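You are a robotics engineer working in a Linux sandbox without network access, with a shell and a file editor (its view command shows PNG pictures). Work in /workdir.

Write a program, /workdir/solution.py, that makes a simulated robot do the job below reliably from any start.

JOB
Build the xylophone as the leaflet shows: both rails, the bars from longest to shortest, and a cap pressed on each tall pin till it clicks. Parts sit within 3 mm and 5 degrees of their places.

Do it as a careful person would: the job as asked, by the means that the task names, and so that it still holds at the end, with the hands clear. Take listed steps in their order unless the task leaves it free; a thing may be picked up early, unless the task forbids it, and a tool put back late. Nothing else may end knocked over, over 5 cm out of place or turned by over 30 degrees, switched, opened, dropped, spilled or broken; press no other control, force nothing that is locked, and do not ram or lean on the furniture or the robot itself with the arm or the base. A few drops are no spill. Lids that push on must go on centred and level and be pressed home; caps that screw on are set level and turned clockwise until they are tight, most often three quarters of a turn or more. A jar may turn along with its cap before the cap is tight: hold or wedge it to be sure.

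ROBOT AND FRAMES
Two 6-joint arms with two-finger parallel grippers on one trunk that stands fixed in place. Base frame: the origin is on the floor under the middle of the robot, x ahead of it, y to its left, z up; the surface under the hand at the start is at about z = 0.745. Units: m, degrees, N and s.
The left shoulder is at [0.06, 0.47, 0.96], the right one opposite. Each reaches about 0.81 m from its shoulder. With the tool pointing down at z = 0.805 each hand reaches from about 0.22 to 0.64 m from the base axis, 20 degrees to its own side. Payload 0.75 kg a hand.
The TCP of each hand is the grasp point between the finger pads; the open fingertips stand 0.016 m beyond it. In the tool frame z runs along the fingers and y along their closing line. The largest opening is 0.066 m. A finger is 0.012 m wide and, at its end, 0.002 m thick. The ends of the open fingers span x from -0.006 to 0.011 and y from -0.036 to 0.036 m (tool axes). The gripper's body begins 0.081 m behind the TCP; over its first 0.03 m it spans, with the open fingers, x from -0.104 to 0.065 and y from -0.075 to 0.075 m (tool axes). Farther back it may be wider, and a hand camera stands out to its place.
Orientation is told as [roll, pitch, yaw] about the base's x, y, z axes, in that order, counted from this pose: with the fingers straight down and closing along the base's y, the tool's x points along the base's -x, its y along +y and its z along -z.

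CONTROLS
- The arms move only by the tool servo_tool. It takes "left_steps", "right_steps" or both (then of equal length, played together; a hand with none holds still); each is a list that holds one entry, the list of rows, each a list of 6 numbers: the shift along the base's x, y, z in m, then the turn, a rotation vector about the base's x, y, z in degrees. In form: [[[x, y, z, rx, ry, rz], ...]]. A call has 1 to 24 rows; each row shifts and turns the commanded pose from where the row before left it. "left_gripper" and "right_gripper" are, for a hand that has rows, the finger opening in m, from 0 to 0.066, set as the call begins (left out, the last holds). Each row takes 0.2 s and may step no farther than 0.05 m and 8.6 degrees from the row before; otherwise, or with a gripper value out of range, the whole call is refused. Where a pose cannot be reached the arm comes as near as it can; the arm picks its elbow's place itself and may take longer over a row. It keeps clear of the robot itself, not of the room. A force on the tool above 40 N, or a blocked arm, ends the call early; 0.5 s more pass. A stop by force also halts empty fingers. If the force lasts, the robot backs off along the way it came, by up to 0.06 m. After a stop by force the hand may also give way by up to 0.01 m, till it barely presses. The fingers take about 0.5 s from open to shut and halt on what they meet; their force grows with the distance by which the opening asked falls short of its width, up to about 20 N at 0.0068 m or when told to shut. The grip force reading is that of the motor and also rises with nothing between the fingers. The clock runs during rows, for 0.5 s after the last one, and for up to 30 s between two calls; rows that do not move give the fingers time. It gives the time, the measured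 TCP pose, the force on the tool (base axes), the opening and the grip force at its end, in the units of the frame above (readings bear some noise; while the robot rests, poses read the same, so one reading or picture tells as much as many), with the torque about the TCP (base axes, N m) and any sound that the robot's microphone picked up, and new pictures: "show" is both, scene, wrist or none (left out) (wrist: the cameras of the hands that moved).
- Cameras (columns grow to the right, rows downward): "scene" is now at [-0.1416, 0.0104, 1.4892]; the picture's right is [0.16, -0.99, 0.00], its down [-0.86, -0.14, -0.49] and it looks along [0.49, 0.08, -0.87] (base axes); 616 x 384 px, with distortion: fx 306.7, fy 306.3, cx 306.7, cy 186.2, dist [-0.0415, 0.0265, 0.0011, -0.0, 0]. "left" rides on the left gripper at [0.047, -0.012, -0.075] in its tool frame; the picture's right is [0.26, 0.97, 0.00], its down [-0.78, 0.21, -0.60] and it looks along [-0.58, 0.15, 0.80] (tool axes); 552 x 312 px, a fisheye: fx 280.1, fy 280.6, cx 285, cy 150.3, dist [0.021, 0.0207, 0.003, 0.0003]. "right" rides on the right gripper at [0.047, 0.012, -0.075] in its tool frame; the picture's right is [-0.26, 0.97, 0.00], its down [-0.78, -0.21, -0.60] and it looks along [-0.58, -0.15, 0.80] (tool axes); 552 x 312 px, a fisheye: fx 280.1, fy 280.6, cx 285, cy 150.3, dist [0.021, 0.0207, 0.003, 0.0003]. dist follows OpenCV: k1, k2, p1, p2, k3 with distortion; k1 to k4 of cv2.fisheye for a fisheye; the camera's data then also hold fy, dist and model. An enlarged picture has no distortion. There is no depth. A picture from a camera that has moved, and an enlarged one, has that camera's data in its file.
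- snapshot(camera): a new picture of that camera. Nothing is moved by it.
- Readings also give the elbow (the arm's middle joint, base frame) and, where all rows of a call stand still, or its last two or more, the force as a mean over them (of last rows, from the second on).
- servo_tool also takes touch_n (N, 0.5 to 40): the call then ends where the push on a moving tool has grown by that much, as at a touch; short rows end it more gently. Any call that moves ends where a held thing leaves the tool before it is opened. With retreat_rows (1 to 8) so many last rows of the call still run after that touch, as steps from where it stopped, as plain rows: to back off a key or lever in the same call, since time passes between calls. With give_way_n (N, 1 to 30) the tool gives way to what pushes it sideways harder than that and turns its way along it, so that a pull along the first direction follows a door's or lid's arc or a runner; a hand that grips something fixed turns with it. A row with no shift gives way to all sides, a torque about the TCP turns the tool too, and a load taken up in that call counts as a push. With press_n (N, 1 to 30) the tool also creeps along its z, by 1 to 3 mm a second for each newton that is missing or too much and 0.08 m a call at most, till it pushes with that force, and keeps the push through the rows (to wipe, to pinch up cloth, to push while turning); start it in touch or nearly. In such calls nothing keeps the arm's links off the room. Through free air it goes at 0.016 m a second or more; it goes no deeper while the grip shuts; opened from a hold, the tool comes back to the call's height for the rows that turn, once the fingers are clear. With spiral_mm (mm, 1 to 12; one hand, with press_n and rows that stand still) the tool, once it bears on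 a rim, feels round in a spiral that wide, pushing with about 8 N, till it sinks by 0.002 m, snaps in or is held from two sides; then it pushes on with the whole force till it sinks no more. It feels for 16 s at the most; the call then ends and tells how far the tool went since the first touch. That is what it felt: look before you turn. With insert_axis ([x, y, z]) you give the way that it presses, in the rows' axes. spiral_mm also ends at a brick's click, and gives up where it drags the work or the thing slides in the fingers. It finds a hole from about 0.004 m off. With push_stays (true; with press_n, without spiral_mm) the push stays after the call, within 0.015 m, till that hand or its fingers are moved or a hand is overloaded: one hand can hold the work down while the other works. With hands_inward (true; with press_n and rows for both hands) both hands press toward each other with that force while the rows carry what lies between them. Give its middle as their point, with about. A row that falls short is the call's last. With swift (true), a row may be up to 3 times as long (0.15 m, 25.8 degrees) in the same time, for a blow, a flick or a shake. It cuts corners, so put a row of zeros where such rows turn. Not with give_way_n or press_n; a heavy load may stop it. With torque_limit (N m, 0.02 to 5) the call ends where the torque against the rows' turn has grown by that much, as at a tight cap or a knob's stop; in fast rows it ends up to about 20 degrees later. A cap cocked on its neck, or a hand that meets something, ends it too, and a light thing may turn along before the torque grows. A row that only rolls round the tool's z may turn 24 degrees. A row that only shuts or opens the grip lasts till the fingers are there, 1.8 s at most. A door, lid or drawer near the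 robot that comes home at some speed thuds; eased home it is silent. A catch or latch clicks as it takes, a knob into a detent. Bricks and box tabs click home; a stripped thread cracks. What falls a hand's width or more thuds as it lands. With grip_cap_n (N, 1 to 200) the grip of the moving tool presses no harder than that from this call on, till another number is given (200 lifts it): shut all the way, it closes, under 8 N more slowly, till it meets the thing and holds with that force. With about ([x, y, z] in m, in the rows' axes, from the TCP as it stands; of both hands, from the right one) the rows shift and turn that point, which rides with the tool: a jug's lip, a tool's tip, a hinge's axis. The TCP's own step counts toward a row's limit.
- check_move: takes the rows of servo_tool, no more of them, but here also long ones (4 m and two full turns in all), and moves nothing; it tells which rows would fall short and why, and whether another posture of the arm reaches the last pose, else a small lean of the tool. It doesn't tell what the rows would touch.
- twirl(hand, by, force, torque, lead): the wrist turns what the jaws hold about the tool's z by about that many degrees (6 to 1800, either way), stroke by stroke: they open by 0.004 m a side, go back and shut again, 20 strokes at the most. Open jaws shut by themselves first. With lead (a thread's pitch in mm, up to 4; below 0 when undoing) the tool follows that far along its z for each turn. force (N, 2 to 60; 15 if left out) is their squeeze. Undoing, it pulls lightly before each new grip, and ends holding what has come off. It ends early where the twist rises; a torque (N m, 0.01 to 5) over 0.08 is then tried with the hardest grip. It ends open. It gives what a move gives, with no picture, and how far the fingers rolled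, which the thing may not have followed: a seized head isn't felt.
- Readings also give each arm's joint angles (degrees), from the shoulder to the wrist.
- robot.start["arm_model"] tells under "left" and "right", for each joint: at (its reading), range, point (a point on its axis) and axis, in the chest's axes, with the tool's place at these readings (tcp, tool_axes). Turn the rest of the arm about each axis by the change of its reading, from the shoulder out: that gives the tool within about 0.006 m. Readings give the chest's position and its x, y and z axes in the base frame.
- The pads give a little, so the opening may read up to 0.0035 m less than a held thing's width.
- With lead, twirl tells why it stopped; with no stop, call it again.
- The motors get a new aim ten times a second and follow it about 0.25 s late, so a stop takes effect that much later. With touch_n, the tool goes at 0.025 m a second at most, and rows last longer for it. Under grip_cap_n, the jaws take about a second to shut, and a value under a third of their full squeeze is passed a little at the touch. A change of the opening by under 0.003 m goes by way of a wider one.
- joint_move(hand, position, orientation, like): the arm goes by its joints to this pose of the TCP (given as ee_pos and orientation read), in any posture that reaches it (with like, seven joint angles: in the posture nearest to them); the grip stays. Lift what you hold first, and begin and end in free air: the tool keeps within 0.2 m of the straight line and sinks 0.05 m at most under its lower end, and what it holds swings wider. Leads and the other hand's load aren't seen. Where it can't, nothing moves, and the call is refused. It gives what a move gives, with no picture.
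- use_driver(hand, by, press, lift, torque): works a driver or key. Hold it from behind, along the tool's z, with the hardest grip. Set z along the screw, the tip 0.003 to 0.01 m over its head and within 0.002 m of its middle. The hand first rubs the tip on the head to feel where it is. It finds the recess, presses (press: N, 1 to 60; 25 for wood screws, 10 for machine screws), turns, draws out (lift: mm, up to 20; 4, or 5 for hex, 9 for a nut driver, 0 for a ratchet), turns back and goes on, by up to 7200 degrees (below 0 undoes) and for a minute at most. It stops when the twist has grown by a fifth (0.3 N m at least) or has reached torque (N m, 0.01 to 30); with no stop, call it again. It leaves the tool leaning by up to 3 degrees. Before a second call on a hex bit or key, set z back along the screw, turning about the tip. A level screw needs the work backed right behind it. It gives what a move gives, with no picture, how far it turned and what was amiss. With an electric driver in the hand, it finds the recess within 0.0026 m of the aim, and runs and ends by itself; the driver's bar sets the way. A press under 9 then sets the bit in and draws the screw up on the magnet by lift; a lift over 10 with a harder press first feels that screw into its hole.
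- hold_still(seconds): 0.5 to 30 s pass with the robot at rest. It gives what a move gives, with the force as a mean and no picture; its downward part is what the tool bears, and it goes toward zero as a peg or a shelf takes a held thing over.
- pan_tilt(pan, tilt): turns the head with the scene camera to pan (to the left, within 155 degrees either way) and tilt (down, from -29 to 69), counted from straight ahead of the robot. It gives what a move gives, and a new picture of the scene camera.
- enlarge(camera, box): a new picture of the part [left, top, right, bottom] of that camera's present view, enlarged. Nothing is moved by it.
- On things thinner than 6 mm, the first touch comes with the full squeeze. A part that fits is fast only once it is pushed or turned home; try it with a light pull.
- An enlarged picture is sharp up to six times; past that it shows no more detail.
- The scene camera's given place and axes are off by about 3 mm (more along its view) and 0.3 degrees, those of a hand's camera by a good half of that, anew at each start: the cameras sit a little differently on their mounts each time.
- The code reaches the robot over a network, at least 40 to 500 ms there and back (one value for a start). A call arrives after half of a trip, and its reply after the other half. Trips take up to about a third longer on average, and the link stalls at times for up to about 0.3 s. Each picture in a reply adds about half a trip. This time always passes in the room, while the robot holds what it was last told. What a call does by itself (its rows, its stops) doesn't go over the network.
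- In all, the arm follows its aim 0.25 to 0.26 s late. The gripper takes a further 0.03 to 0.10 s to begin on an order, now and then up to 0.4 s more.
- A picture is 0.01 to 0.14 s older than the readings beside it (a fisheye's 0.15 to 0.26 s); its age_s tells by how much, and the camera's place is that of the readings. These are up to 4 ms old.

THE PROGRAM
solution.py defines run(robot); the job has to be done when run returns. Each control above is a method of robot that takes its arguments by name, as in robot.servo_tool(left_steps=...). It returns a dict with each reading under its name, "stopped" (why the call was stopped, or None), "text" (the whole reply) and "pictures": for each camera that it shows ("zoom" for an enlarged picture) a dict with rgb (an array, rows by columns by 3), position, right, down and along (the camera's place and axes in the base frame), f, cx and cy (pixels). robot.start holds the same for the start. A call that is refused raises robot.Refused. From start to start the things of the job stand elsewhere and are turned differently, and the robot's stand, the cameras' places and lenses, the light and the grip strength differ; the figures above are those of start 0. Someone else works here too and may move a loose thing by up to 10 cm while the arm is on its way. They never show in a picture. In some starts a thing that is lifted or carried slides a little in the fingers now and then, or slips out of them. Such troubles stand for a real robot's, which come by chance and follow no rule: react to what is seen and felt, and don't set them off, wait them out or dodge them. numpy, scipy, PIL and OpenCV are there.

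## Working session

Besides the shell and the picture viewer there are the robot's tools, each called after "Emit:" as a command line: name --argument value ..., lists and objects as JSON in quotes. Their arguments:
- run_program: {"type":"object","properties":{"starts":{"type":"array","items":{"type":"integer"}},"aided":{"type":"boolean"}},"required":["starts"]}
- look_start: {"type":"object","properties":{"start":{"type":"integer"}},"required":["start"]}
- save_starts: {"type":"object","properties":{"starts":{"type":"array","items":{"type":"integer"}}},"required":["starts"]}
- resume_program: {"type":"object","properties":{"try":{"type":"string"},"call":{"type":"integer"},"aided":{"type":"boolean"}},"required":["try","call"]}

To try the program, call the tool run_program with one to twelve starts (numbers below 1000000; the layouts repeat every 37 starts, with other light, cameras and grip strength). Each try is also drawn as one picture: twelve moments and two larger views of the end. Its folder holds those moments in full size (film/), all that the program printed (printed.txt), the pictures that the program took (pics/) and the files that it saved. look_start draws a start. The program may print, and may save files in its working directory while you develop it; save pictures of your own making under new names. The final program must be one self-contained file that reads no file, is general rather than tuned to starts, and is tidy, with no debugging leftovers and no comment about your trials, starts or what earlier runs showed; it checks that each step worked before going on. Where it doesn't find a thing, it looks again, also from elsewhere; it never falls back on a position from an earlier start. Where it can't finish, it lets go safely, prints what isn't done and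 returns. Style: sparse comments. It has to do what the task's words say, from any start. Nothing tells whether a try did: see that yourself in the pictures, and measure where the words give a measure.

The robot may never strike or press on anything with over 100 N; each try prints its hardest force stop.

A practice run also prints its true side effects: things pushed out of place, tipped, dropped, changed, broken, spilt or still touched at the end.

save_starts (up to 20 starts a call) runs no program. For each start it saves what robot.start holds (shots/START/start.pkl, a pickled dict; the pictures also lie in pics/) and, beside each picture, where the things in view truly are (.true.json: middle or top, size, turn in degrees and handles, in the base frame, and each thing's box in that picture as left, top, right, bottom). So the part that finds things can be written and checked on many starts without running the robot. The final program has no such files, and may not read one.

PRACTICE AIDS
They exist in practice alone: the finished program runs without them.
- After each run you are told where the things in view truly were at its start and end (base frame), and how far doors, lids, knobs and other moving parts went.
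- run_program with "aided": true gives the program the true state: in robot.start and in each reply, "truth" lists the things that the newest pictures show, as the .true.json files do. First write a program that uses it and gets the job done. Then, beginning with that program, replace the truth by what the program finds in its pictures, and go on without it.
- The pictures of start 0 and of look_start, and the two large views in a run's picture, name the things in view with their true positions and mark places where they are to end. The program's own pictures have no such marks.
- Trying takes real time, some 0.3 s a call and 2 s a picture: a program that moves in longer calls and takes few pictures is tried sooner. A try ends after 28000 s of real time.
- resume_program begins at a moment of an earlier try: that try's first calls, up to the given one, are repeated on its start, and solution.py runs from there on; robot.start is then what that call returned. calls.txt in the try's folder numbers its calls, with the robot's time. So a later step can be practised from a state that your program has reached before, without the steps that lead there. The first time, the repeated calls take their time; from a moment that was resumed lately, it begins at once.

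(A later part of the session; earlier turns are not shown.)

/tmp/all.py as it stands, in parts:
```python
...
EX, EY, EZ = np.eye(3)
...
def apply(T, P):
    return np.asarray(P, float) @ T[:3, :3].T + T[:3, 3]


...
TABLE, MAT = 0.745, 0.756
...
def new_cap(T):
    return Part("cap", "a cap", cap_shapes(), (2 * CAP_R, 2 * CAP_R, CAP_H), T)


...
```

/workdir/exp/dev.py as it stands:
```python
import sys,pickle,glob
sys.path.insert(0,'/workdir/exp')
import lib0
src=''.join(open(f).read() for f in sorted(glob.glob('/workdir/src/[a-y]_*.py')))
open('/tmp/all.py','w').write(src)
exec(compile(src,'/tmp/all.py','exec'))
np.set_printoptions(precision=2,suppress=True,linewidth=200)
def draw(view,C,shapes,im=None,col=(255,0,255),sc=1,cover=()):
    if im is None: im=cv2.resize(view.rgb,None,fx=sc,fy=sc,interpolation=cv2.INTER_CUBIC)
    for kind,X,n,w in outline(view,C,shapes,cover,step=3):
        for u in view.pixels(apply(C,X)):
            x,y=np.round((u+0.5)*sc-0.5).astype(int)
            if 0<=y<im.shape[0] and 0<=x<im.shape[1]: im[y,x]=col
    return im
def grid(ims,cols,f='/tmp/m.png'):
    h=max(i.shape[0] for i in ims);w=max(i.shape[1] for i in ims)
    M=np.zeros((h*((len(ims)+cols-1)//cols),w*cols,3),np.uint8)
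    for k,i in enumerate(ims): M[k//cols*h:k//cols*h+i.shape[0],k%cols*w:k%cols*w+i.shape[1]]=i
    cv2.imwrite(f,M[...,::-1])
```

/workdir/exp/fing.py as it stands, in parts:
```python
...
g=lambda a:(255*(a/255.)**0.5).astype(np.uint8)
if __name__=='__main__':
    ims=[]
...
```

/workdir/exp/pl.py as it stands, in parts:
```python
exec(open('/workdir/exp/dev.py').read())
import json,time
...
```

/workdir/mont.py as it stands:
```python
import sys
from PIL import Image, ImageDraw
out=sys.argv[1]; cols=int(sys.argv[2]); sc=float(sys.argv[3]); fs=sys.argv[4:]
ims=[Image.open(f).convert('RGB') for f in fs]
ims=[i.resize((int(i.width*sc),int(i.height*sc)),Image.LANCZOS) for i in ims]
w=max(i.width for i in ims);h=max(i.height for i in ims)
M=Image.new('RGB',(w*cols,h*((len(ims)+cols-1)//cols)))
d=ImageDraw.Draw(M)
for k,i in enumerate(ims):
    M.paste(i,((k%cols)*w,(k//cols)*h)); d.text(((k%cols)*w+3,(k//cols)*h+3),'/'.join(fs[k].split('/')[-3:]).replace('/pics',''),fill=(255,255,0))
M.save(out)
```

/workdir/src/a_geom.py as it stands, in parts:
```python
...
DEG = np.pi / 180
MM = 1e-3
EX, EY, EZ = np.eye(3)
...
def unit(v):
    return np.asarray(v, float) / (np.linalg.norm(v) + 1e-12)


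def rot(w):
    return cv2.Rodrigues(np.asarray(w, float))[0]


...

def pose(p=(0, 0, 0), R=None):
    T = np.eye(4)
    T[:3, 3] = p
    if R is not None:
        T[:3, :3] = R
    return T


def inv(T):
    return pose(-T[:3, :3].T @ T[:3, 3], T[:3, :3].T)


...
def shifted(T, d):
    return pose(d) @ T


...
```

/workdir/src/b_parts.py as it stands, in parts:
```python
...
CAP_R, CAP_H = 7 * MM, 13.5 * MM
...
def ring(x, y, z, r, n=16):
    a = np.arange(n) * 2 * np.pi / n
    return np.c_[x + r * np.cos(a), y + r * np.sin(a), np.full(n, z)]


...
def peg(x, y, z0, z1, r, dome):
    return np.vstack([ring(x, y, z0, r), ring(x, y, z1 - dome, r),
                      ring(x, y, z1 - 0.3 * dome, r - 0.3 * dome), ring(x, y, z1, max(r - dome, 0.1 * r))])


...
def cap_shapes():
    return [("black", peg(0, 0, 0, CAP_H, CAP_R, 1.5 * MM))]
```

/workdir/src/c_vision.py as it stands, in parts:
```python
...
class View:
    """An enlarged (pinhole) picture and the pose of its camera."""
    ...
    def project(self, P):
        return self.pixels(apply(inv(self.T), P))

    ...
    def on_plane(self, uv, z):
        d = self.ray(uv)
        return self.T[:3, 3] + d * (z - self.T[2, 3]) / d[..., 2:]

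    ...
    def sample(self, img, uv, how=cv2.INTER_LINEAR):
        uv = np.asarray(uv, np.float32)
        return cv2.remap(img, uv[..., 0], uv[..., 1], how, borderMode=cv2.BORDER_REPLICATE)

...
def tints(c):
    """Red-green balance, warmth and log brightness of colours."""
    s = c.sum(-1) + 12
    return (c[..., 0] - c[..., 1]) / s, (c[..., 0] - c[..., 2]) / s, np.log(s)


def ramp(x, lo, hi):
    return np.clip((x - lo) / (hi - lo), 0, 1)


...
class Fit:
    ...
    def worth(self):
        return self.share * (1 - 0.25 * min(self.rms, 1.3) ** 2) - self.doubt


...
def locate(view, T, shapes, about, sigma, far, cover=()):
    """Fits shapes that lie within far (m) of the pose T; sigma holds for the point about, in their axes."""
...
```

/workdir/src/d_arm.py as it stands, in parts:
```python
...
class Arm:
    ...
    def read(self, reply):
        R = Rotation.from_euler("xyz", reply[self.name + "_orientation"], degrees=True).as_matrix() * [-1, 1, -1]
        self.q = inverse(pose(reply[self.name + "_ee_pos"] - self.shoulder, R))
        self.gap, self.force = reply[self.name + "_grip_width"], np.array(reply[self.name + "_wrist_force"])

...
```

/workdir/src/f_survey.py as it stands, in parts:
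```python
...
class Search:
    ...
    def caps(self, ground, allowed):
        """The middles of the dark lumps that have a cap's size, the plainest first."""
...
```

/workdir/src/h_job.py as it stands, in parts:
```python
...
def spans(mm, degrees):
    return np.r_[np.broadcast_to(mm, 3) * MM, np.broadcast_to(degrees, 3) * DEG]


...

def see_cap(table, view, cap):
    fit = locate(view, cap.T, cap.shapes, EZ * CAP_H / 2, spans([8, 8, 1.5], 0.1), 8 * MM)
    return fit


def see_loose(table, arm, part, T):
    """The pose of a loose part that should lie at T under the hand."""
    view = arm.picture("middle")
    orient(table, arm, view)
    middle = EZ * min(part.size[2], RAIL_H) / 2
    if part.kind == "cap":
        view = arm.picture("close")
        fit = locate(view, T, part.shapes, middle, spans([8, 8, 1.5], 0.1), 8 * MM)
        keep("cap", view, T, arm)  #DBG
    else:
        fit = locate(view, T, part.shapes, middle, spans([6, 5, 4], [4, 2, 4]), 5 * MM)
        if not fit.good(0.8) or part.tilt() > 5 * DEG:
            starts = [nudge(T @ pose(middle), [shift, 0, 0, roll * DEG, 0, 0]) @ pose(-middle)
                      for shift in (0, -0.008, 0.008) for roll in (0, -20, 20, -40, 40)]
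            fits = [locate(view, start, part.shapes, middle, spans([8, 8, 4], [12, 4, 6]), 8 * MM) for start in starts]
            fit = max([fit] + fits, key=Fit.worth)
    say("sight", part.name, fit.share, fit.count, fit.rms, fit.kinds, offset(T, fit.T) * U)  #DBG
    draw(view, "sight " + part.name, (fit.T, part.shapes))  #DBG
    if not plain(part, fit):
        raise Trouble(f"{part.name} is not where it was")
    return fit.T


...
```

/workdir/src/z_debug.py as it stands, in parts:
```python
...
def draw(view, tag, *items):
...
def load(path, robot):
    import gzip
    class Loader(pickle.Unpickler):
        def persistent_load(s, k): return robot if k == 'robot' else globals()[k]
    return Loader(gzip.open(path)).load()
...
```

Emit:
run_program --starts '[1,39,44,47,15,16,17]'

```text
start 1: the program ran to its end; ended at 181 s after 70 calls; force stops 0; side effects: none; picture: runs/022_start1/film.png
truly, at the start (base frame, m): xylophone base middle [0.585, 0.13, 0.772], turned -90.0 degrees; walnut pin rail middle [0.419, 0.101, 0.776], turned -86.0 degrees; maple pin rail middle [0.324, 0.131, 0.754], turned -89.0 degrees; longest padauk bar middle [0.665, 0.426, 0.762], turned 77.0 degrees; second padauk bar middle [0.531, 0.426, 0.762], turned -90.0 degrees; third padauk bar middle [0.588, 0.423, 0.762], turned -90.0 degrees; fourth padauk bar middle [0.44, 0.542, 0.76], turned 122.0 degrees; fifth padauk bar middle [0.599, -0.173, 0.762], turned 97.0 degrees; sixth padauk bar middle [0.474, -0.152, 0.762], turned -90.0 degrees; seventh padauk bar middle [0.652, -0.169, 0.762], turned -94.0 degrees; shortest padauk bar middle [0.531, -0.144, 0.762], turned -90.0 degrees; pin cap middle [0.718, 0.224, 0.752], turned 91.0 degrees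; pin cap middle [0.433, 0.309, 0.763], turned 11.0 degrees; pin cap middle [0.367, 0.529, 0.763], turned 28.0 degrees; pin cap middle [0.423, -0.194, 0.763], turned -26.0 degrees; pin cap middle [0.336, -0.092, 0.752], turned 42.0 degrees
truly, at the end (base frame, m): xylophone base middle [0.585, 0.13, 0.772], turned -90.0 degrees; walnut pin rail middle [0.419, 0.101, 0.776], turned -86.0 degrees; maple pin rail middle [0.324, 0.131, 0.754], turned -89.0 degrees; longest padauk bar middle [0.665, 0.426, 0.762], turned 77.0 degrees; second padauk bar middle [0.531, 0.426, 0.762], turned -90.0 degrees; third padauk bar middle [0.588, 0.423, 0.762], turned -90.0 degrees; fourth padauk bar middle [0.44, 0.542, 0.76], turned 122.0 degrees; fifth padauk bar middle [0.599, -0.173, 0.762], turned 97.0 degrees; sixth padauk bar middle [0.474, -0.152, 0.762], turned -90.0 degrees; seventh padauk bar middle [0.652, -0.169, 0.762], turned -94.0 degrees; shortest padauk bar middle [0.531, -0.144, 0.762], turned -90.0 degrees; pin cap middle [0.718, 0.224, 0.752], turned 91.0 degrees; pin cap middle [0.433, 0.309, 0.763], turned 11.0 degrees; pin cap middle [0.367, 0.529, 0.763], turned 28.0 degrees; pin cap middle [0.515, -0.291, 0.752], turned 47.0 degrees; pin cap middle [0.423, -0.194, 0.763], turned -26.0 degrees

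start 39: the program ran to its end; ended at 158 s after 61 calls; force stops 0; side effects: none; picture: runs/022_start39/film.png
truly, at the start (base frame, m): xylophone base middle [0.542, -0.016, 0.772], turned -91.0 degrees; walnut pin rail middle [0.372, -0.014, 0.776], turned -91.0 degrees; maple pin rail middle [0.424, -0.045, 0.771], turned 84.0 degrees; longest padauk bar middle [0.605, 0.283, 0.762], turned -91.0 degrees; second padauk bar middle [0.491, 0.281, 0.762], turned -91.0 degrees; third padauk bar middle [0.548, 0.276, 0.762], turned -91.0 degrees; fourth padauk bar middle [0.422, 0.388, 0.762], turned 97.0 degrees; fifth padauk bar middle [0.579, -0.399, 0.762], turned -178.0 degrees; sixth padauk bar middle [0.426, -0.311, 0.762], turned -85.0 degrees; seventh padauk bar middle [0.676, -0.306, 0.758], turned -151.0 degrees; shortest padauk bar middle [0.382, -0.433, 0.758], turned -161.0 degrees; pin cap middle [0.311, 0.14, 0.763], turned 76.0 degrees; pin cap middle [0.359, 0.213, 0.763], turned 140.0 degrees; pin cap middle [0.286, 0.284, 0.752], turned -163.0 degrees; pin cap middle [0.341, 0.343, 0.763], turned -95.0 degrees; pin cap middle [0.296, -0.352, 0.752], turned 90.0 degrees
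truly, at the end (base frame, m): xylophone base middle [0.542, -0.016, 0.772], turned -91.0 degrees; walnut pin rail middle [0.372, -0.014, 0.776], turned -91.0 degrees; maple pin rail middle [0.424, -0.045, 0.771], turned 84.0 degrees; longest padauk bar middle [0.605, 0.283, 0.762], turned -91.0 degrees; second padauk bar middle [0.491, 0.281, 0.762], turned -91.0 degrees; third padauk bar middle [0.548, 0.276, 0.762], turned -91.0 degrees; fourth padauk bar middle [0.422, 0.388, 0.762], turned 97.0 degrees; fifth padauk bar middle [0.579, -0.399, 0.762], turned -178.0 degrees; sixth padauk bar middle [0.426, -0.311, 0.762], turned -85.0 degrees; seventh padauk bar middle [0.676, -0.306, 0.758], turned -151.0 degrees; shortest padauk bar middle [0.382, -0.433, 0.758], turned -161.0 degrees; pin cap middle [0.311, 0.14, 0.763], turned 76.0 degrees; pin cap middle [0.359, 0.213, 0.763], turned 140.0 degrees; pin cap middle [0.286, 0.284, 0.752], turned -163.0 degrees; pin cap middle [0.341, 0.343, 0.763], turned -95.0 degrees; pin cap middle [0.296, -0.352, 0.752], turned 90.0 degrees

start 44: the program ran to its end; ended at 183 s after 72 calls; force stops 0; side effects: none; picture: runs/022_start44/film.png
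truly, at the start (base frame, m): xylophone base middle [0.531, 0.005, 0.772], turned -89.0 degrees; walnut pin rail middle [0.361, 0.001, 0.776], turned -89.0 degrees; maple pin rail middle [0.414, 0.002, 0.771], turned -89.0 degrees; longest padauk bar middle [0.56, 0.252, 0.762], turned 4.0 degrees; second padauk bar middle [0.489, 0.381, 0.762], turned -75.0 degrees; third padauk bar middle [0.355, 0.404, 0.762], turned -100.0 degrees; fourth padauk bar middle [0.413, 0.291, 0.762], turned -89.0 degrees; fifth padauk bar middle [0.535, -0.336, 0.762], turned -91.0 degrees; sixth padauk bar middle [0.426, -0.28, 0.762], turned -89.0 degrees; seventh padauk bar middle [0.597, -0.272, 0.762], turned -89.0 degrees; shortest padauk bar middle [0.294, -0.314, 0.757], turned -89.0 degrees; pin cap middle [0.625, 0.074, 0.763], turned -36.0 degrees; pin cap middle [0.314, -0.036, 0.763], turned 32.0 degrees; pin cap middle [0.29, 0.449, 0.752], turned -42.0 degrees; pin cap middle [0.278, 0.34, 0.752], turned -21.0 degrees; pin cap middle [0.388, -0.383, 0.763], turned 111.0 degrees
truly, at the end (base frame, m): xylophone base middle [0.531, 0.005, 0.772], turned -89.0 degrees; walnut pin rail middle [0.361, 0.001, 0.776], turned -89.0 degrees; maple pin rail middle [0.414, 0.002, 0.771], turned -89.0 degrees; longest padauk bar middle [0.56, 0.252, 0.762], turned 4.0 degrees; second padauk bar middle [0.489, 0.381, 0.762], turned -75.0 degrees; third padauk bar middle [0.355, 0.404, 0.762], turned -100.0 degrees; fourth padauk bar middle [0.413, 0.291, 0.762], turned -89.0 degrees; fifth padauk bar middle [0.535, -0.336, 0.762], turned -91.0 degrees; sixth padauk bar middle [0.426, -0.28, 0.762], turned -89.0 degrees; seventh padauk bar middle [0.597, -0.272, 0.762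], turned -89.0 degrees; shortest padauk bar middle [0.294, -0.314, 0.757], turned -89.0 degrees; pin cap middle [0.625, 0.074, 0.763], turned -36.0 degrees; pin cap middle [0.314, -0.036, 0.763], turned 32.0 degrees; pin cap middle [0.29, 0.449, 0.752], turned -42.0 degrees; pin cap middle [0.278, 0.34, 0.752], turned -21.0 degrees; pin cap middle [0.484, -0.361, 0.763], turned -96.0 degrees

start 47: the program ran to its end; ended at 163 s after 67 calls; force stops 0; side effects: none; picture: runs/022_start47/film.png
truly, at the start (base frame, m): xylophone base middle [0.523, 0.063, 0.772], turned -90.0 degrees; walnut pin rail middle [0.289, 0.191, 0.776], turned 90.0 degrees; maple pin rail middle [0.406, 0.062, 0.771], turned -90.0 degrees; longest padauk bar middle [0.582, 0.363, 0.762], turned -90.0 degrees; second padauk bar middle [0.468, 0.359, 0.762], turned -90.0 degrees; third padauk bar middle [0.528, 0.406, 0.762], turned -83.0 degrees; fourth padauk bar middle [0.387, 0.378, 0.762], turned 119.0 degrees; fifth padauk bar middle [0.526, -0.223, 0.762], turned -90.0 degrees; sixth padauk bar middle [0.292, -0.112, 0.762], turned -79.0 degrees; seventh padauk bar middle [0.588, -0.246, 0.762], turned 109.0 degrees; shortest padauk bar middle [0.469, -0.212, 0.762], turned -90.0 degrees; pin cap middle [0.362, 0.113, 0.763], turned 60.0 degrees; pin cap middle [0.396, 0.503, 0.752], turned -75.0 degrees; pin cap middle [0.663, 0.437, 0.752], turned 23.0 degrees; pin cap middle [0.325, 0.209, 0.763], turned 115.0 degrees; pin cap middle [0.307, -0.345, 0.752], turned 1.0 degrees
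truly, at the end (base frame, m): xylophone base middle [0.523, 0.063, 0.772], turned -90.0 degrees; walnut pin rail middle [0.289, 0.191, 0.776], turned 90.0 degrees; maple pin rail middle [0.406, 0.062, 0.771], turned -90.0 degrees; longest padauk bar middle [0.582, 0.363, 0.762], turned -90.0 degrees; second padauk bar middle [0.468, 0.359, 0.762], turned -90.0 degrees; third padauk bar middle [0.528, 0.406, 0.762], turned -83.0 degrees; fourth padauk bar middle [0.387, 0.378, 0.762], turned 119.0 degrees; fifth padauk bar middle [0.526, -0.223, 0.762], turned -90.0 degrees; sixth padauk bar middle [0.292, -0.112, 0.762], turned -79.0 degrees; seventh padauk bar middle [0.588, -0.246, 0.762], turned 109.0 degrees; shortest padauk bar middle [0.469, -0.212, 0.762], turned -90.0 degrees; pin cap middle [0.362, 0.113, 0.763], turned 60.0 degrees; pin cap middle [0.396, 0.503, 0.752], turned -75.0 degrees; pin cap middle [0.663, 0.437, 0.752], turned 23.0 degrees; pin cap middle [0.325, 0.209, 0.763], turned 115.0 degrees; pin cap middle [0.307, -0.345, 0.752], turned 1.0 degrees

start 15: the program ran to its end; ended at 154 s after 64 calls; force stops 0; side effects: none; picture: runs/022_start15/film.png
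truly, at the start (base frame, m): xylophone base middle [0.535, -0.07, 0.772], turned -90.0 degrees; walnut pin rail middle [0.365, -0.07, 0.776], turned -90.0 degrees; maple pin rail middle [0.418, -0.07, 0.771], turned -90.0 degrees; longest padauk bar middle [0.595, 0.23, 0.762], turned -90.0 degrees; second padauk bar middle [0.489, 0.298, 0.762], turned 90.0 degrees; third padauk bar middle [0.538, 0.223, 0.762], turned -90.0 degrees; fourth padauk bar middle [0.424, 0.219, 0.762], turned -90.0 degrees; fifth padauk bar middle [0.538, -0.355, 0.762], turned -90.0 degrees; sixth padauk bar middle [0.424, -0.352, 0.762], turned -90.0 degrees; seventh padauk bar middle [0.626, -0.359, 0.762], turned 147.0 degrees; shortest padauk bar middle [0.473, -0.388, 0.762], turned -82.0 degrees; pin cap middle [0.292, 0.148, 0.752], turned 90.0 degrees; pin cap middle [0.334, -0.115, 0.763], turned 126.0 degrees; pin cap middle [0.333, 0.209, 0.763], turned -1.0 degrees; pin cap middle [0.287, 0.323, 0.752], turned 136.0 degrees; pin cap middle [0.314, -0.198, 0.763], turned 107.0 degrees
truly, at the end (base frame, m): xylophone base middle [0.535, -0.07, 0.772], turned -90.0 degrees; walnut pin rail middle [0.365, -0.07, 0.776], turned -90.0 degrees; maple pin rail middle [0.418, -0.07, 0.771], turned -90.0 degrees; longest padauk bar middle [0.595, 0.23, 0.762], turned -90.0 degrees; second padauk bar middle [0.489, 0.298, 0.762], turned 90.0 degrees; third padauk bar middle [0.538, 0.223, 0.762], turned -90.0 degrees; fourth padauk bar middle [0.424, 0.219, 0.762], turned -90.0 degrees; fifth padauk bar middle [0.538, -0.355, 0.762], turned -90.0 degrees; sixth padauk bar middle [0.424, -0.352, 0.762], turned -90.0 degrees; seventh padauk bar middle [0.626, -0.359, 0.762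], turned 147.0 degrees; shortest padauk bar middle [0.473, -0.388, 0.762], turned -82.0 degrees; pin cap middle [0.292, 0.148, 0.752], turned 90.0 degrees; pin cap middle [0.334, -0.115, 0.763], turned 126.0 degrees; pin cap middle [0.333, 0.209, 0.763], turned -1.0 degrees; pin cap middle [0.287, 0.323, 0.752], turned 136.0 degrees; pin cap middle [0.314, -0.198, 0.763], turned 107.0 degrees

start 16: the program ran to its end; ended at 161 s after 67 calls; force stops 0; side effects: none; picture: runs/022_start16/film.png
truly, at the start (base frame, m): xylophone base middle [0.535, 0.003, 0.772], turned -90.0 degrees; walnut pin rail middle [0.365, 0.004, 0.776], turned -90.0 degrees; maple pin rail middle [0.418, 0.003, 0.771], turned -90.0 degrees; longest padauk bar middle [0.346, 0.383, 0.762], turned 87.0 degrees; second padauk bar middle [0.483, 0.299, 0.762], turned -90.0 degrees; third padauk bar middle [0.599, 0.411, 0.76], turned -165.0 degrees; fourth padauk bar middle [0.426, 0.292, 0.762], turned -90.0 degrees; fifth padauk bar middle [0.537, -0.282, 0.762], turned -90.0 degrees; sixth padauk bar middle [0.291, -0.274, 0.759], turned -86.0 degrees; seventh padauk bar middle [0.637, -0.31, 0.762], turned -55.0 degrees; shortest padauk bar middle [0.48, -0.271, 0.762], turned -90.0 degrees; pin cap middle [0.639, 0.205, 0.763], turned -149.0 degrees; pin cap middle [0.609, 0.279, 0.763], turned 36.0 degrees; pin cap middle [0.265, 0.36, 0.752], turned -93.0 degrees; pin cap middle [0.414, 0.4, 0.763], turned -25.0 degrees; pin cap middle [0.317, 0.004, 0.763], turned 162.0 degrees
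truly, at the end (base frame, m): xylophone base middle [0.535, 0.003, 0.772], turned -90.0 degrees; walnut pin rail middle [0.365, 0.004, 0.776], turned -90.0 degrees; maple pin rail middle [0.418, 0.003, 0.771], turned -90.0 degrees; longest padauk bar middle [0.346, 0.383, 0.762], turned 87.0 degrees; second padauk bar middle [0.483, 0.299, 0.762], turned -90.0 degrees; third padauk bar middle [0.599, 0.411, 0.76], turned -165.0 degrees; fourth padauk bar middle [0.385, 0.26, 0.762], turned -90.0 degrees; fifth padauk bar middle [0.537, -0.282, 0.762], turned -90.0 degrees; sixth padauk bar middle [0.291, -0.274, 0.759], turned -86.0 degrees; seventh padauk bar middle [0.637, -0.31, 0.762], turned -55.0 degrees; shortest padauk bar middle [0.48, -0.271, 0.762], turned -90.0 degrees; pin cap middle [0.639, 0.205, 0.763], turned -149.0 degrees; pin cap middle [0.609, 0.279, 0.763], turned 36.0 degrees; pin cap middle [0.265, 0.36, 0.752], turned -93.0 degrees; pin cap middle [0.414, 0.4, 0.763], turned -25.0 degrees; pin cap middle [0.317, 0.004, 0.763], turned 162.0 degrees

start 17: the program ran to its end; ended at 188 s after 70 calls; force stops 0; side effects: none; picture: runs/022_start17/film.png
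truly, at the start (base frame, m): xylophone base middle [0.535, -0.02, 0.772], turned -90.0 degrees; walnut pin rail middle [0.365, -0.02, 0.776], turned -90.0 degrees; maple pin rail middle [0.418, -0.02, 0.771], turned -90.0 degrees; longest padauk bar middle [0.602, 0.323, 0.762], turned 92.0 degrees; second padauk bar middle [0.481, 0.276, 0.762], turned -90.0 degrees; third padauk bar middle [0.294, 0.388, 0.758], turned -99.0 degrees; fourth padauk bar middle [0.424, 0.269, 0.762], turned -90.0 degrees; fifth padauk bar middle [0.538, -0.305, 0.762], turned -90.0 degrees; sixth padauk bar middle [0.424, -0.302, 0.762], turned -90.0 degrees; seventh padauk bar middle [0.382, -0.434, 0.759], turned -165.0 degrees; shortest padauk bar middle [0.481, -0.294, 0.762], turned -90.0 degrees; pin cap middle [0.67, 0.12, 0.752], turned 37.0 degrees; pin cap middle [0.291, 0.126, 0.752], turned 51.0 degrees; pin cap middle [0.331, 0.242, 0.763], turned 165.0 degrees; pin cap middle [0.517, -0.412, 0.763], turned 46.0 degrees; pin cap middle [0.309, -0.302, 0.763], turned -84.0 degrees
truly, at the end (base frame, m): xylophone base middle [0.535, -0.02, 0.772], turned -90.0 degrees; walnut pin rail middle [0.365, -0.02, 0.776], turned -90.0 degrees; maple pin rail middle [0.418, -0.02, 0.771], turned -90.0 degrees; longest padauk bar middle [0.602, 0.323, 0.762], turned 92.0 degrees; second padauk bar middle [0.481, 0.276, 0.762], turned -90.0 degrees; third padauk bar middle [0.294, 0.388, 0.758], turned -99.0 degrees; fourth padauk bar middle [0.424, 0.269, 0.762], turned -90.0 degrees; fifth padauk bar middle [0.538, -0.305, 0.762], turned -90.0 degrees; sixth padauk bar middle [0.424, -0.302, 0.762], turned -90.0 degrees; seventh padauk bar middle [0.382, -0.434, 0.759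], turned -165.0 degrees; shortest padauk bar middle [0.481, -0.294, 0.762], turned -90.0 degrees; pin cap middle [0.67, 0.12, 0.752], turned 37.0 degrees; pin cap middle [0.291, 0.126, 0.752], turned 51.0 degrees; pin cap middle [0.331, 0.242, 0.763], turned 165.0 degrees; pin cap middle [0.517, -0.412, 0.763], turned 46.0 degrees; pin cap middle [0.309, -0.302, 0.763], turned -84.0 degrees
```

```bash
cd /workdir; grep -E 'TROUBLE|NONE|!!|no route|survey |END|Error' runs/022*/log.txt | grep -v pic | cut -c1-150; cat > exp/caps.py <<'E'
exec(open('/workdir/exp/dev.py').read())
def loadview(f):
    d=pickle.load(open(f,'rb')); T=d['T']
    v=View(dict(rgb=d['rgb'],f=d['f'],cx=d['c'][0],cy=d['c'][1],position=T[:3,3],right=T[:3,0],down=T[:3,1],along=T[:3,2]))
    v.hidden=np.unpackbits(d['hidden']).reshape(v.h,v.w); return v,d['more']
if __name__=='__main__':
    ims=[]
    for k,f in enumerate(sorted(glob.glob('runs/022*/cap*.pkl'))):
        v,(T,a)=loadview(f); u=v.project(apply(T,EZ*.007)); im=cv2.getRectSubPix(v.rgb,(150,150),tuple(map(float,u)))
        im=(255*(im/255.)**0.55).astype(np.uint8); cv2.putText(im,'%d s%s'%(k,f.split('start')[1].split('/')[0]),(2,12),0,.45,(255,255,0),1); ims.append(im)
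    grid(ims,10)
E
python3 exp/caps.py
```

```text
runs/022_start1/log.txt:survey 18 loose; 8 caps []
runs/022_start1/log.txt:END calls 70 clock 181.20 real 259.08 cpu 35.46
runs/022_start15/log.txt:survey 18 loose; 8 caps []
runs/022_start15/log.txt:NONE [293.9 153.1 745.3]
runs/022_start15/log.txt:END calls 64 clock 153.80 real 211.70 cpu 30.67
runs/022_start16/log.txt:survey 18 loose; 8 caps []
runs/022_start16/log.txt:TROUBLE a cap is not where it was
runs/022_start16/log.txt:END calls 67 clock 161.40 real 254.95 cpu 47.50
runs/022_start17/log.txt:survey 19 loose; 9 caps []
runs/022_start17/log.txt:TROUBLE a cap is not where it was
runs/022_start17/log.txt:TROUBLE a cap is not where it was
runs/022_start17/log.txt:END calls 70 clock 188.00 real 277.67 cpu 39.64
runs/022_start39/log.txt:survey 18 loose; 8 caps []
runs/022_start39/log.txt:NONE [300.0 -345.2 745.3]
runs/022_start39/log.txt:NONE [316.3 143.6 745.3]
runs/022_start39/log.txt:TROUBLE a cap is not where it was
runs/022_start39/log.txt:END calls 61 clock 157.80 real 243.91 cpu 47.08
runs/022_start44/log.txt:survey 19 loose; 9 caps []
runs/022_start44/log.txt:NONE [284.7 -248.0 745.3]
runs/022_start44/log.txt:TROUBLE a cap is not where it was
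runs/022_start44/log.txt:END calls 72 clock 183.20 real 282.10 cpu 45.84
runs/022_start47/log.txt:survey 18 loose; 8 caps []
runs/022_start47/log.txt:NONE [309.4 -348.8 745.3]
runs/022_start47/log.txt:END calls 67 clock 163.10 real 240.04 cpu 39.48
```

View /tmp/m.png

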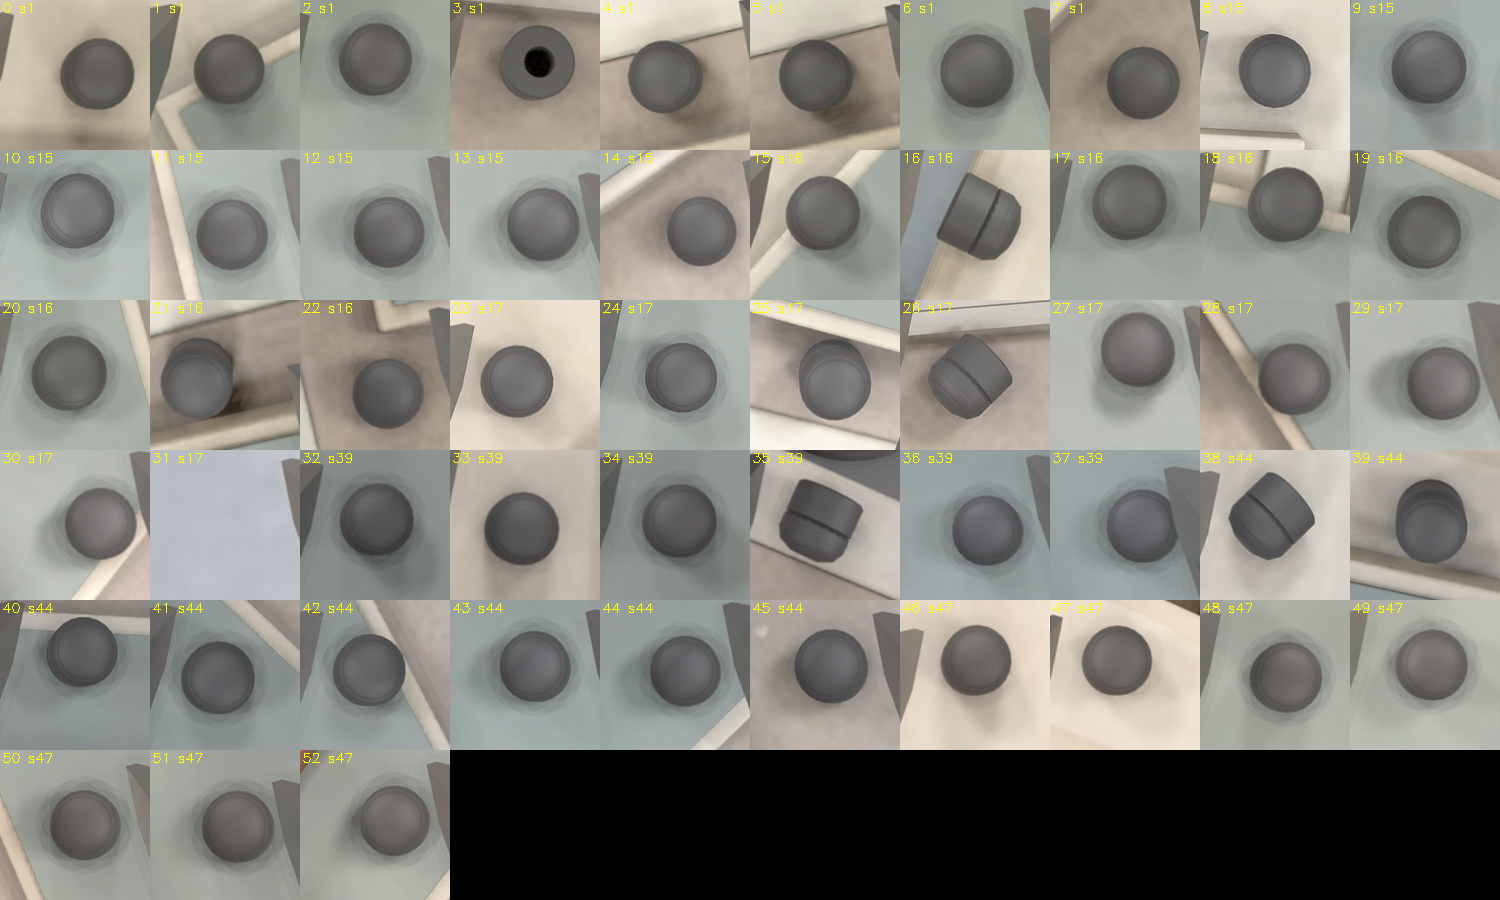

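```bash
cd /workdir; python3 - <<'E'
p='/workdir/src/b_parts.py'; s=open(p).read()
s=s.replace('''    return [("black", peg(0, 0, 0, CAP_H, CAP_R, 1.5 * MM))]''','''    profile = np.array([(0, 6.8), (0.4, 7), (7.8, 7), (10.3, 6.75), (12, 5.7), (13.2, 4.1), (13.6, 2.4)]) * MM
    return [("black", np.vstack([ring(0, 0, z, r, 24) for z, r in profile]))]''')
open(p,'w').write(s)
p='/workdir/src/h_job.py'; s=open(p).read()
a=s.index('def see_cap('); b=s.index('def see_loose(')
s=s[:a]+'''def dark_lump(view, middle):
    """The pixel in the middle of the cap-sized dark patch that lies nearest to that point."""
    uv, k = view.project(middle), 4
    radius = CAP_R * view.f / np.linalg.norm(middle - view.T[:3, 3]) / k
    lum = cv2.resize(tints(view.img)[2], None, fx=1 / k, fy=1 / k, interpolation=cv2.INTER_AREA)
    free = cv2.resize((view.hidden == 0).astype(np.float32), lum.shape[::-1], interpolation=cv2.INTER_AREA)
    r = np.linalg.norm(np.indices((2 * int(2 * radius) + 1,) * 2) - int(2 * radius), axis=0) / radius
    means = []
    for zone in (r < 0.95, (r > 1.15) & (r < 1.5)):
        kernel = (zone / zone.sum()).astype(np.float32)
        share = cv2.filter2D(free, -1, kernel)
        means.append(np.where(share > 0.5, cv2.filter2D(lum * free, -1, kernel) / (share + 1e-6), np.nan))
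    far = np.linalg.norm(np.moveaxis(np.indices(lum.shape), 0, -1)[..., ::-1] - uv / k, axis=2) / radius
    score = np.nan_to_num(means[1] - means[0]) * ramp(far, 7, 1)
    return (np.array(np.unravel_index(score.argmax(), score.shape))[::-1] + 0.5) * k - 0.5


def see_cap(view, cap, T, levels):
    """Fits a cap near T, upright, on its side or upside down, on one of the levels."""
    half = EZ * CAP_H / 2
    uv, fits = dark_lump(view, apply(T, half)), []
    for tilt, yaw in [(0, 0), (180, 0)] + [(90, yaw) for yaw in range(0, 360, 30)]:
        R = rot(EZ * yaw * DEG) @ rot(EY * tilt * DEG)
        start = pose(view.on_plane(uv, apply(T, half)[2]) - R @ half, R)
        sigma = spans(8, [12 if tilt == 90 else 0.1, 0.1, 0.1])
        fit = locate(view, start, cap.shapes, half, sigma, 2.5 * MM)
        if tilt != 90:
            face = apply(fit.T, half) + half
            hole, rim = (np.median(tints(view.sample(view.img, view.project(face + ring(0, 0, 0, r))[None]))[2]) for r in (MM, 4.5 * MM))
            fit.doubt = float((rim - hole > 0.45) != (tilt == 180))
        fits.append(fit)
    fit = max(fits, key=Fit.worth)
    seen = apply(fit.T, half)
    level = min(levels, key=lambda z: abs(z + CAP_R - seen[2]))
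    if abs(level + CAP_R - seen[2]) < 5.5 * MM:
        fit.T = shifted(fit.T, view.on_plane(view.project(seen), level + CAP_H / 2) - seen)
    say("  cap", np.sort([f.worth() * 100 for f in fits])[::-1][:4], "tilt", np.arccos(fit.T[2, 2].clip(-1, 1)) / DEG, "level", level / MM, (seen[2] - level - CAP_H / 2) / MM)  #DBG
    fit.T = pose(fit.T[:3, 3], swing(T[:3, 2], fit.T[:3, 2]) @ T[:3, :3])
    return fit


'''+s[b:]
open(p,'w').write(s)
p='/workdir/src/a_geom.py'; s=open(p).read()
s=s.replace('''def pose(p=''','''def swing(a, b):
    """The least turn that takes the direction a to b."""
    axis = np.cross(a, b)
    if np.linalg.norm(axis) < 1e-6:
        axis = np.cross(a, EX if abs(a[0]) < 0.9 else EY)
    return rot(unit(axis) * np.arctan2(np.linalg.norm(np.cross(a, b)), a @ b))


def pose(p=''',1)
open(p,'w').write(s)
E
cat > /tmp/t.py <<'E'
__name__='x'
exec(open('/workdir/exp/caps.py').read())
import time
out=[]
def say(*a): out.append(' '.join(np.array2string(x,precision=0) if isinstance(x,np.ndarray) else '%.1f'%x if isinstance(x,float) else str(x) for x in a))
ims=[]; t0=time.time()
for k,f in enumerate(sorted(glob.glob('runs/022*/cap*.pkl'))):
    v,(T,a)=loadview(f); cap=new_cap(T); fit=see_cap(v,cap,T,[MAT,TABLE])
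    if k in(0,3,8,14,16,21,25,26,31,35,37,38,39,46):
        print(k,out[-1],'%.2f %.2f'%(fit.share,fit.rms),((apply(fit.T,EZ*.00675)-apply(T,EZ*.00675))*1000).round(1))
        u=v.project(apply(fit.T,EZ*.007)); v.rgb=(255*(v.rgb/255.)**0.55).astype(np.uint8); im=draw(v,inv(v.T)@fit.T,cap.shapes,sc=2); ims.append(cv2.getRectSubPix(im,(220,220),tuple(map(float,2*u))))
    elif 'tilt 0' not in out[-1] or fit.share<.9 or abs(float(out[-1].split()[-1]))>3: print(k,out[-1],'%.2f'%fit.share)
print(time.time()-t0); grid(ims,7)
E
python3 /tmp/t.py
```

```text
0   cap [99. 47. 46. 39.] tilt 0.0 level 745.0 1.9 1.00 0.22 [ 4.7  0.3 -0.3]
3   cap [95. 43. 42. 40.] tilt 180.0 level 745.0 1.5 0.98 0.33 [ 2.1 -1.9 -0.3]
5   cap [85. 48. 47. 46.] tilt 0.0 level 745.0 1.9 0.89
8   cap [99. 44. 39. 39.] tilt 0.0 level 745.0 2.7 1.00 0.17 [-0.7 -0.1 -0.3]
9   cap [98. 47. 45. 44.] tilt 0.0 level 756.0 3.3 1.00
14   cap [99. 41. 39. 38.] tilt 0.0 level 745.0 1.1 1.00 0.20 [ 3.8 -4.1 -0.3]
16   cap [96. 96. 95. 70.] tilt 90.0 level 745.0 0.0 1.00 0.40 [ 1.   1.4 -0.3]
21   cap [31. 30. 29. 29.] tilt 90.0 level 745.0 1.1 0.33 0.50 [-4.1 -4.7 -0.3]
23   cap [99. 46. 44. 40.] tilt 0.0 level 745.0 3.2 1.00
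24   cap [99. 47. 45. 43.] tilt 0.0 level 756.0 3.1 1.00
25   cap [92. 57. 47. 45.] tilt 0.0 level 745.0 2.2 0.94 0.27 [-0.9 -2.3 -0.3]
26   cap [86. 81. 47. 46.] tilt 90.0 level 745.0 0.2 0.92 0.50 [-0.8  1.8 -0.3]
31   cap [25. 23. 16. 13.] tilt 90.0 level 745.0 -0.2 0.25 0.14 [ 5.  21.4 -0.3]
35   cap [92. 91. 83. 63.] tilt 90.0 level 745.0 -0.4 1.00 0.58 [ 0.5 -1.2 -0.3]
37   cap [98. 48. 47. 44.] tilt 0.0 level 756.0 0.7 1.00 0.25 [ 2.3 -2.6 -0.3]
38   cap [80. 79. 48. 47.] tilt 90.0 level 745.0 1.6 0.87 0.57 [-1.4  0.9 -0.3]
39   cap [98. 58. 51. 47.] tilt 0.0 level 745.0 1.6 1.00 0.32 [-0.3  1.2 -0.3]
46   cap [99. 47. 42. 42.] tilt 0.0 level 745.0 1.2 1.00 0.21 [ 1.6  2.4 -0.3]
36.94160556793213
```

View /tmp/m.png

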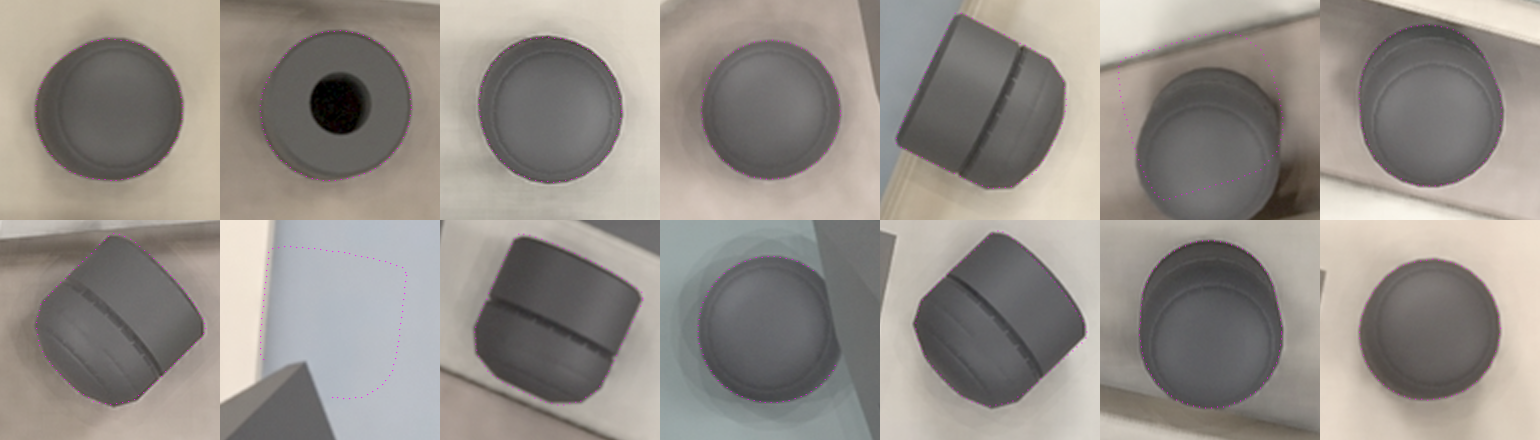

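```bash
cd /workdir; python3 - <<'E'
p='/workdir/src/b_parts.py'; s=open(p).read()
s=s.replace('[(0, 6.8), (0.4, 7), (7.8, 7), (10.3, 6.75), (12, 5.7), (13.2, 4.1), (13.6, 2.4)]','[(0, 7.1), (7.8, 7.1), (10.3, 6.85), (13.1, 4.6), (13.5, 2.5)]')
open(p,'w').write(s)
p='/workdir/src/h_job.py'; s=open(p).read()
a=s.index('    uv, fits = dark_lump('); b=s.index('    seen = apply(fit.T, half)')
s=s[:a]+'''    middle, fits = view.on_plane(dark_lump(view, apply(T, half)), apply(T, half)[2]), []
    for centre in np.vstack([middle, apply(T, half), middle + ring(0, 0, 0, 4.5 * MM, 6)]):
        for tilt, yaw in [(0, 0), (180, 0)] + [(90, yaw) for yaw in range(0, 360, 30)]:
            R = rot(EZ * yaw * DEG) @ rot(EY * tilt * DEG)
            fit = locate(view, pose(centre - R @ half, R), cap.shapes, half, spans(8, [12 if tilt == 90 else 0.1, 0.1, 0.1]), 2.5 * MM)
            if tilt != 90:
                face = [view.project(apply(fit.T, half) + half + ring(0, 0, 0, r * MM))[None] for r in (1, 4.5)]
                hole, rim = (np.median(tints(view.sample(view.img, uv))[2]) for uv in face)
                fit.doubt = float((rim - hole > 0.45) != (tilt == 180))
            fits.append(fit)
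            if tilt != 90 and fit.worth() > 0.85:
                break
        fit = max(fits, key=Fit.worth)
        if fit.worth() > 0.7:
            break
'''+s[b:]
open(p,'w').write(s)
E
python3 /tmp/t.py | cut -c1-100; grep -h 'sight a cap' -B3 runs/022_start16/log.txt | grep -E 'MOVE|sight a cap [01]' | cut -c1-120; ls runs/022_start16/d*; python3 mont.py /tmp/m.png 1 0.75 runs/022_start16/d001.jpg
```

```text
0   cap [99.] tilt 0.0 level 745.0 -0.0 1.00 0.23 [ 4.7  0.3 -0.3]
3   cap [96. -5.] tilt 180.0 level 745.0 -0.7 0.98 0.31 [ 2.  -1.9 -0.3]
5   cap [83. 46. 46. 45.] tilt 0.0 level 745.0 0.2 0.87
8   cap [99.] tilt 0.0 level 745.0 0.8 1.00 0.17 [-0.7 -0.1 -0.3]
14   cap [99.] tilt 0.0 level 745.0 -0.8 1.00 0.21 [ 3.8 -4.1 -0.3]
16   cap [88. 86. 86. 69.] tilt 90.0 level 745.0 -0.6 0.93 0.47 [ 1.   1.4 -0.3]
21   cap [59. 44. 42. 38.] tilt 0.0 level 745.0 1.3 0.64 0.55 [ 0.  -5.6 -0.3]
25   cap [92.] tilt 0.0 level 745.0 0.2 0.94 0.29 [-1.  -2.3 -0.3]
26   cap [78. 73. 46. 46.] tilt 90.0 level 745.0 -0.3 0.84 0.56 [-0.8  1.9 -0.3]
31   cap [26. 25. 24. 24.] tilt 90.0 level 745.0 0.8 0.26 0.11 [ 3.6 21.2 -0.3]
35   cap [88. 86. 74. 66.] tilt 90.0 level 745.0 -1.4 0.92 0.44 [ 0.5 -1.2 -0.3]
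37   cap [98.] tilt 0.0 level 756.0 -1.1 1.00 0.25 [ 2.3 -2.6 -0.3]
38   cap [66. 66. 66. 66.] tilt 90.0 level 745.0 1.5 0.75 0.70 [-1.3  0.8 -0.3]
39   cap [98.] tilt 0.0 level 745.0 -0.5 1.00 0.31 [-0.3  1.2 -0.3]
46   cap [99.] tilt 0.0 level 745.0 -0.7 1.00 0.20 [ 1.6  2.4 -0.3]
21.606454610824585
MOVE left from 0.408,0.402,0.756 t0 to 0.41,0.40,30 u-2 z10 l30 c0 gap26 call25 t77
sight a cap 1.00 48 0.54 bla:1.00 [1.8 1.0 -0.7 -0.0 -0.0 0.0]
sight a cap 0.39 19 0.65 bla:0.39 [1.1 -1.1 -0.0 -0.0 -0.0 0.0]
sight a cap 1.00 48 0.44 bla:1.00 [4.2 0.2 -0.3 -0.0 -0.0 -0.0]
sight a cap 1.00 48 0.45 bla:1.00 [4.0 -1.1 -0.6 -0.0 -0.0 -0.0]
MOVE left from 0.312,0.008,0.756 t0 to 0.31,0.01,-170 u-2 z10 l30 c0 gap26 call38 t94
sight a cap 0.98 47 0.54 bla:0.98 [-1.6 0.0 -0.9 -0.0 -0.0 0.0]
MOVE left from 0.314,-0.098,0.756 t0 to 0.31,-0.10,-120 u-2 z10 l30 c0 gap26 call43 t105
sight a cap 0.98 48 0.59 bla:0.98 [-0.3 1.2 -0.7 -0.0 -0.0 -0.0]
sight a cap 0.61 31 0.56 bla:0.61 [0.3 5.5 -0.1 0.0 -0.0 -0.0]
sight a cap 1.00 46 0.41 bla:1.00 [-4.2 -2.0 -0.4 0.0 -0.0 -0.0]
runs/022_start16/d001.jpg
runs/022_start16/d002.jpg
runs/022_start16/d003.jpg
runs/022_start16/d004.jpg
runs/022_start16/d005.jpg
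runs/022_start16/d006.jpg
runs/022_start16/d007.jpg
runs/022_start16/d008.jpg
runs/022_start16/d009.jpg
runs/022_start16/d010.jpg
runs/022_start16/d011.jpg
runs/022_start16/d012.jpg
runs/022_start16/d013.jpg
runs/022_start16/d014.jpg
runs/022_start16/d015.jpg
runs/022_start16/d016.jpg
runs/022_start16/d017.jpg
runs/022_start16/d018.jpg
runs/022_start16/d019.jpg
runs/022_start16/d020.jpg
```

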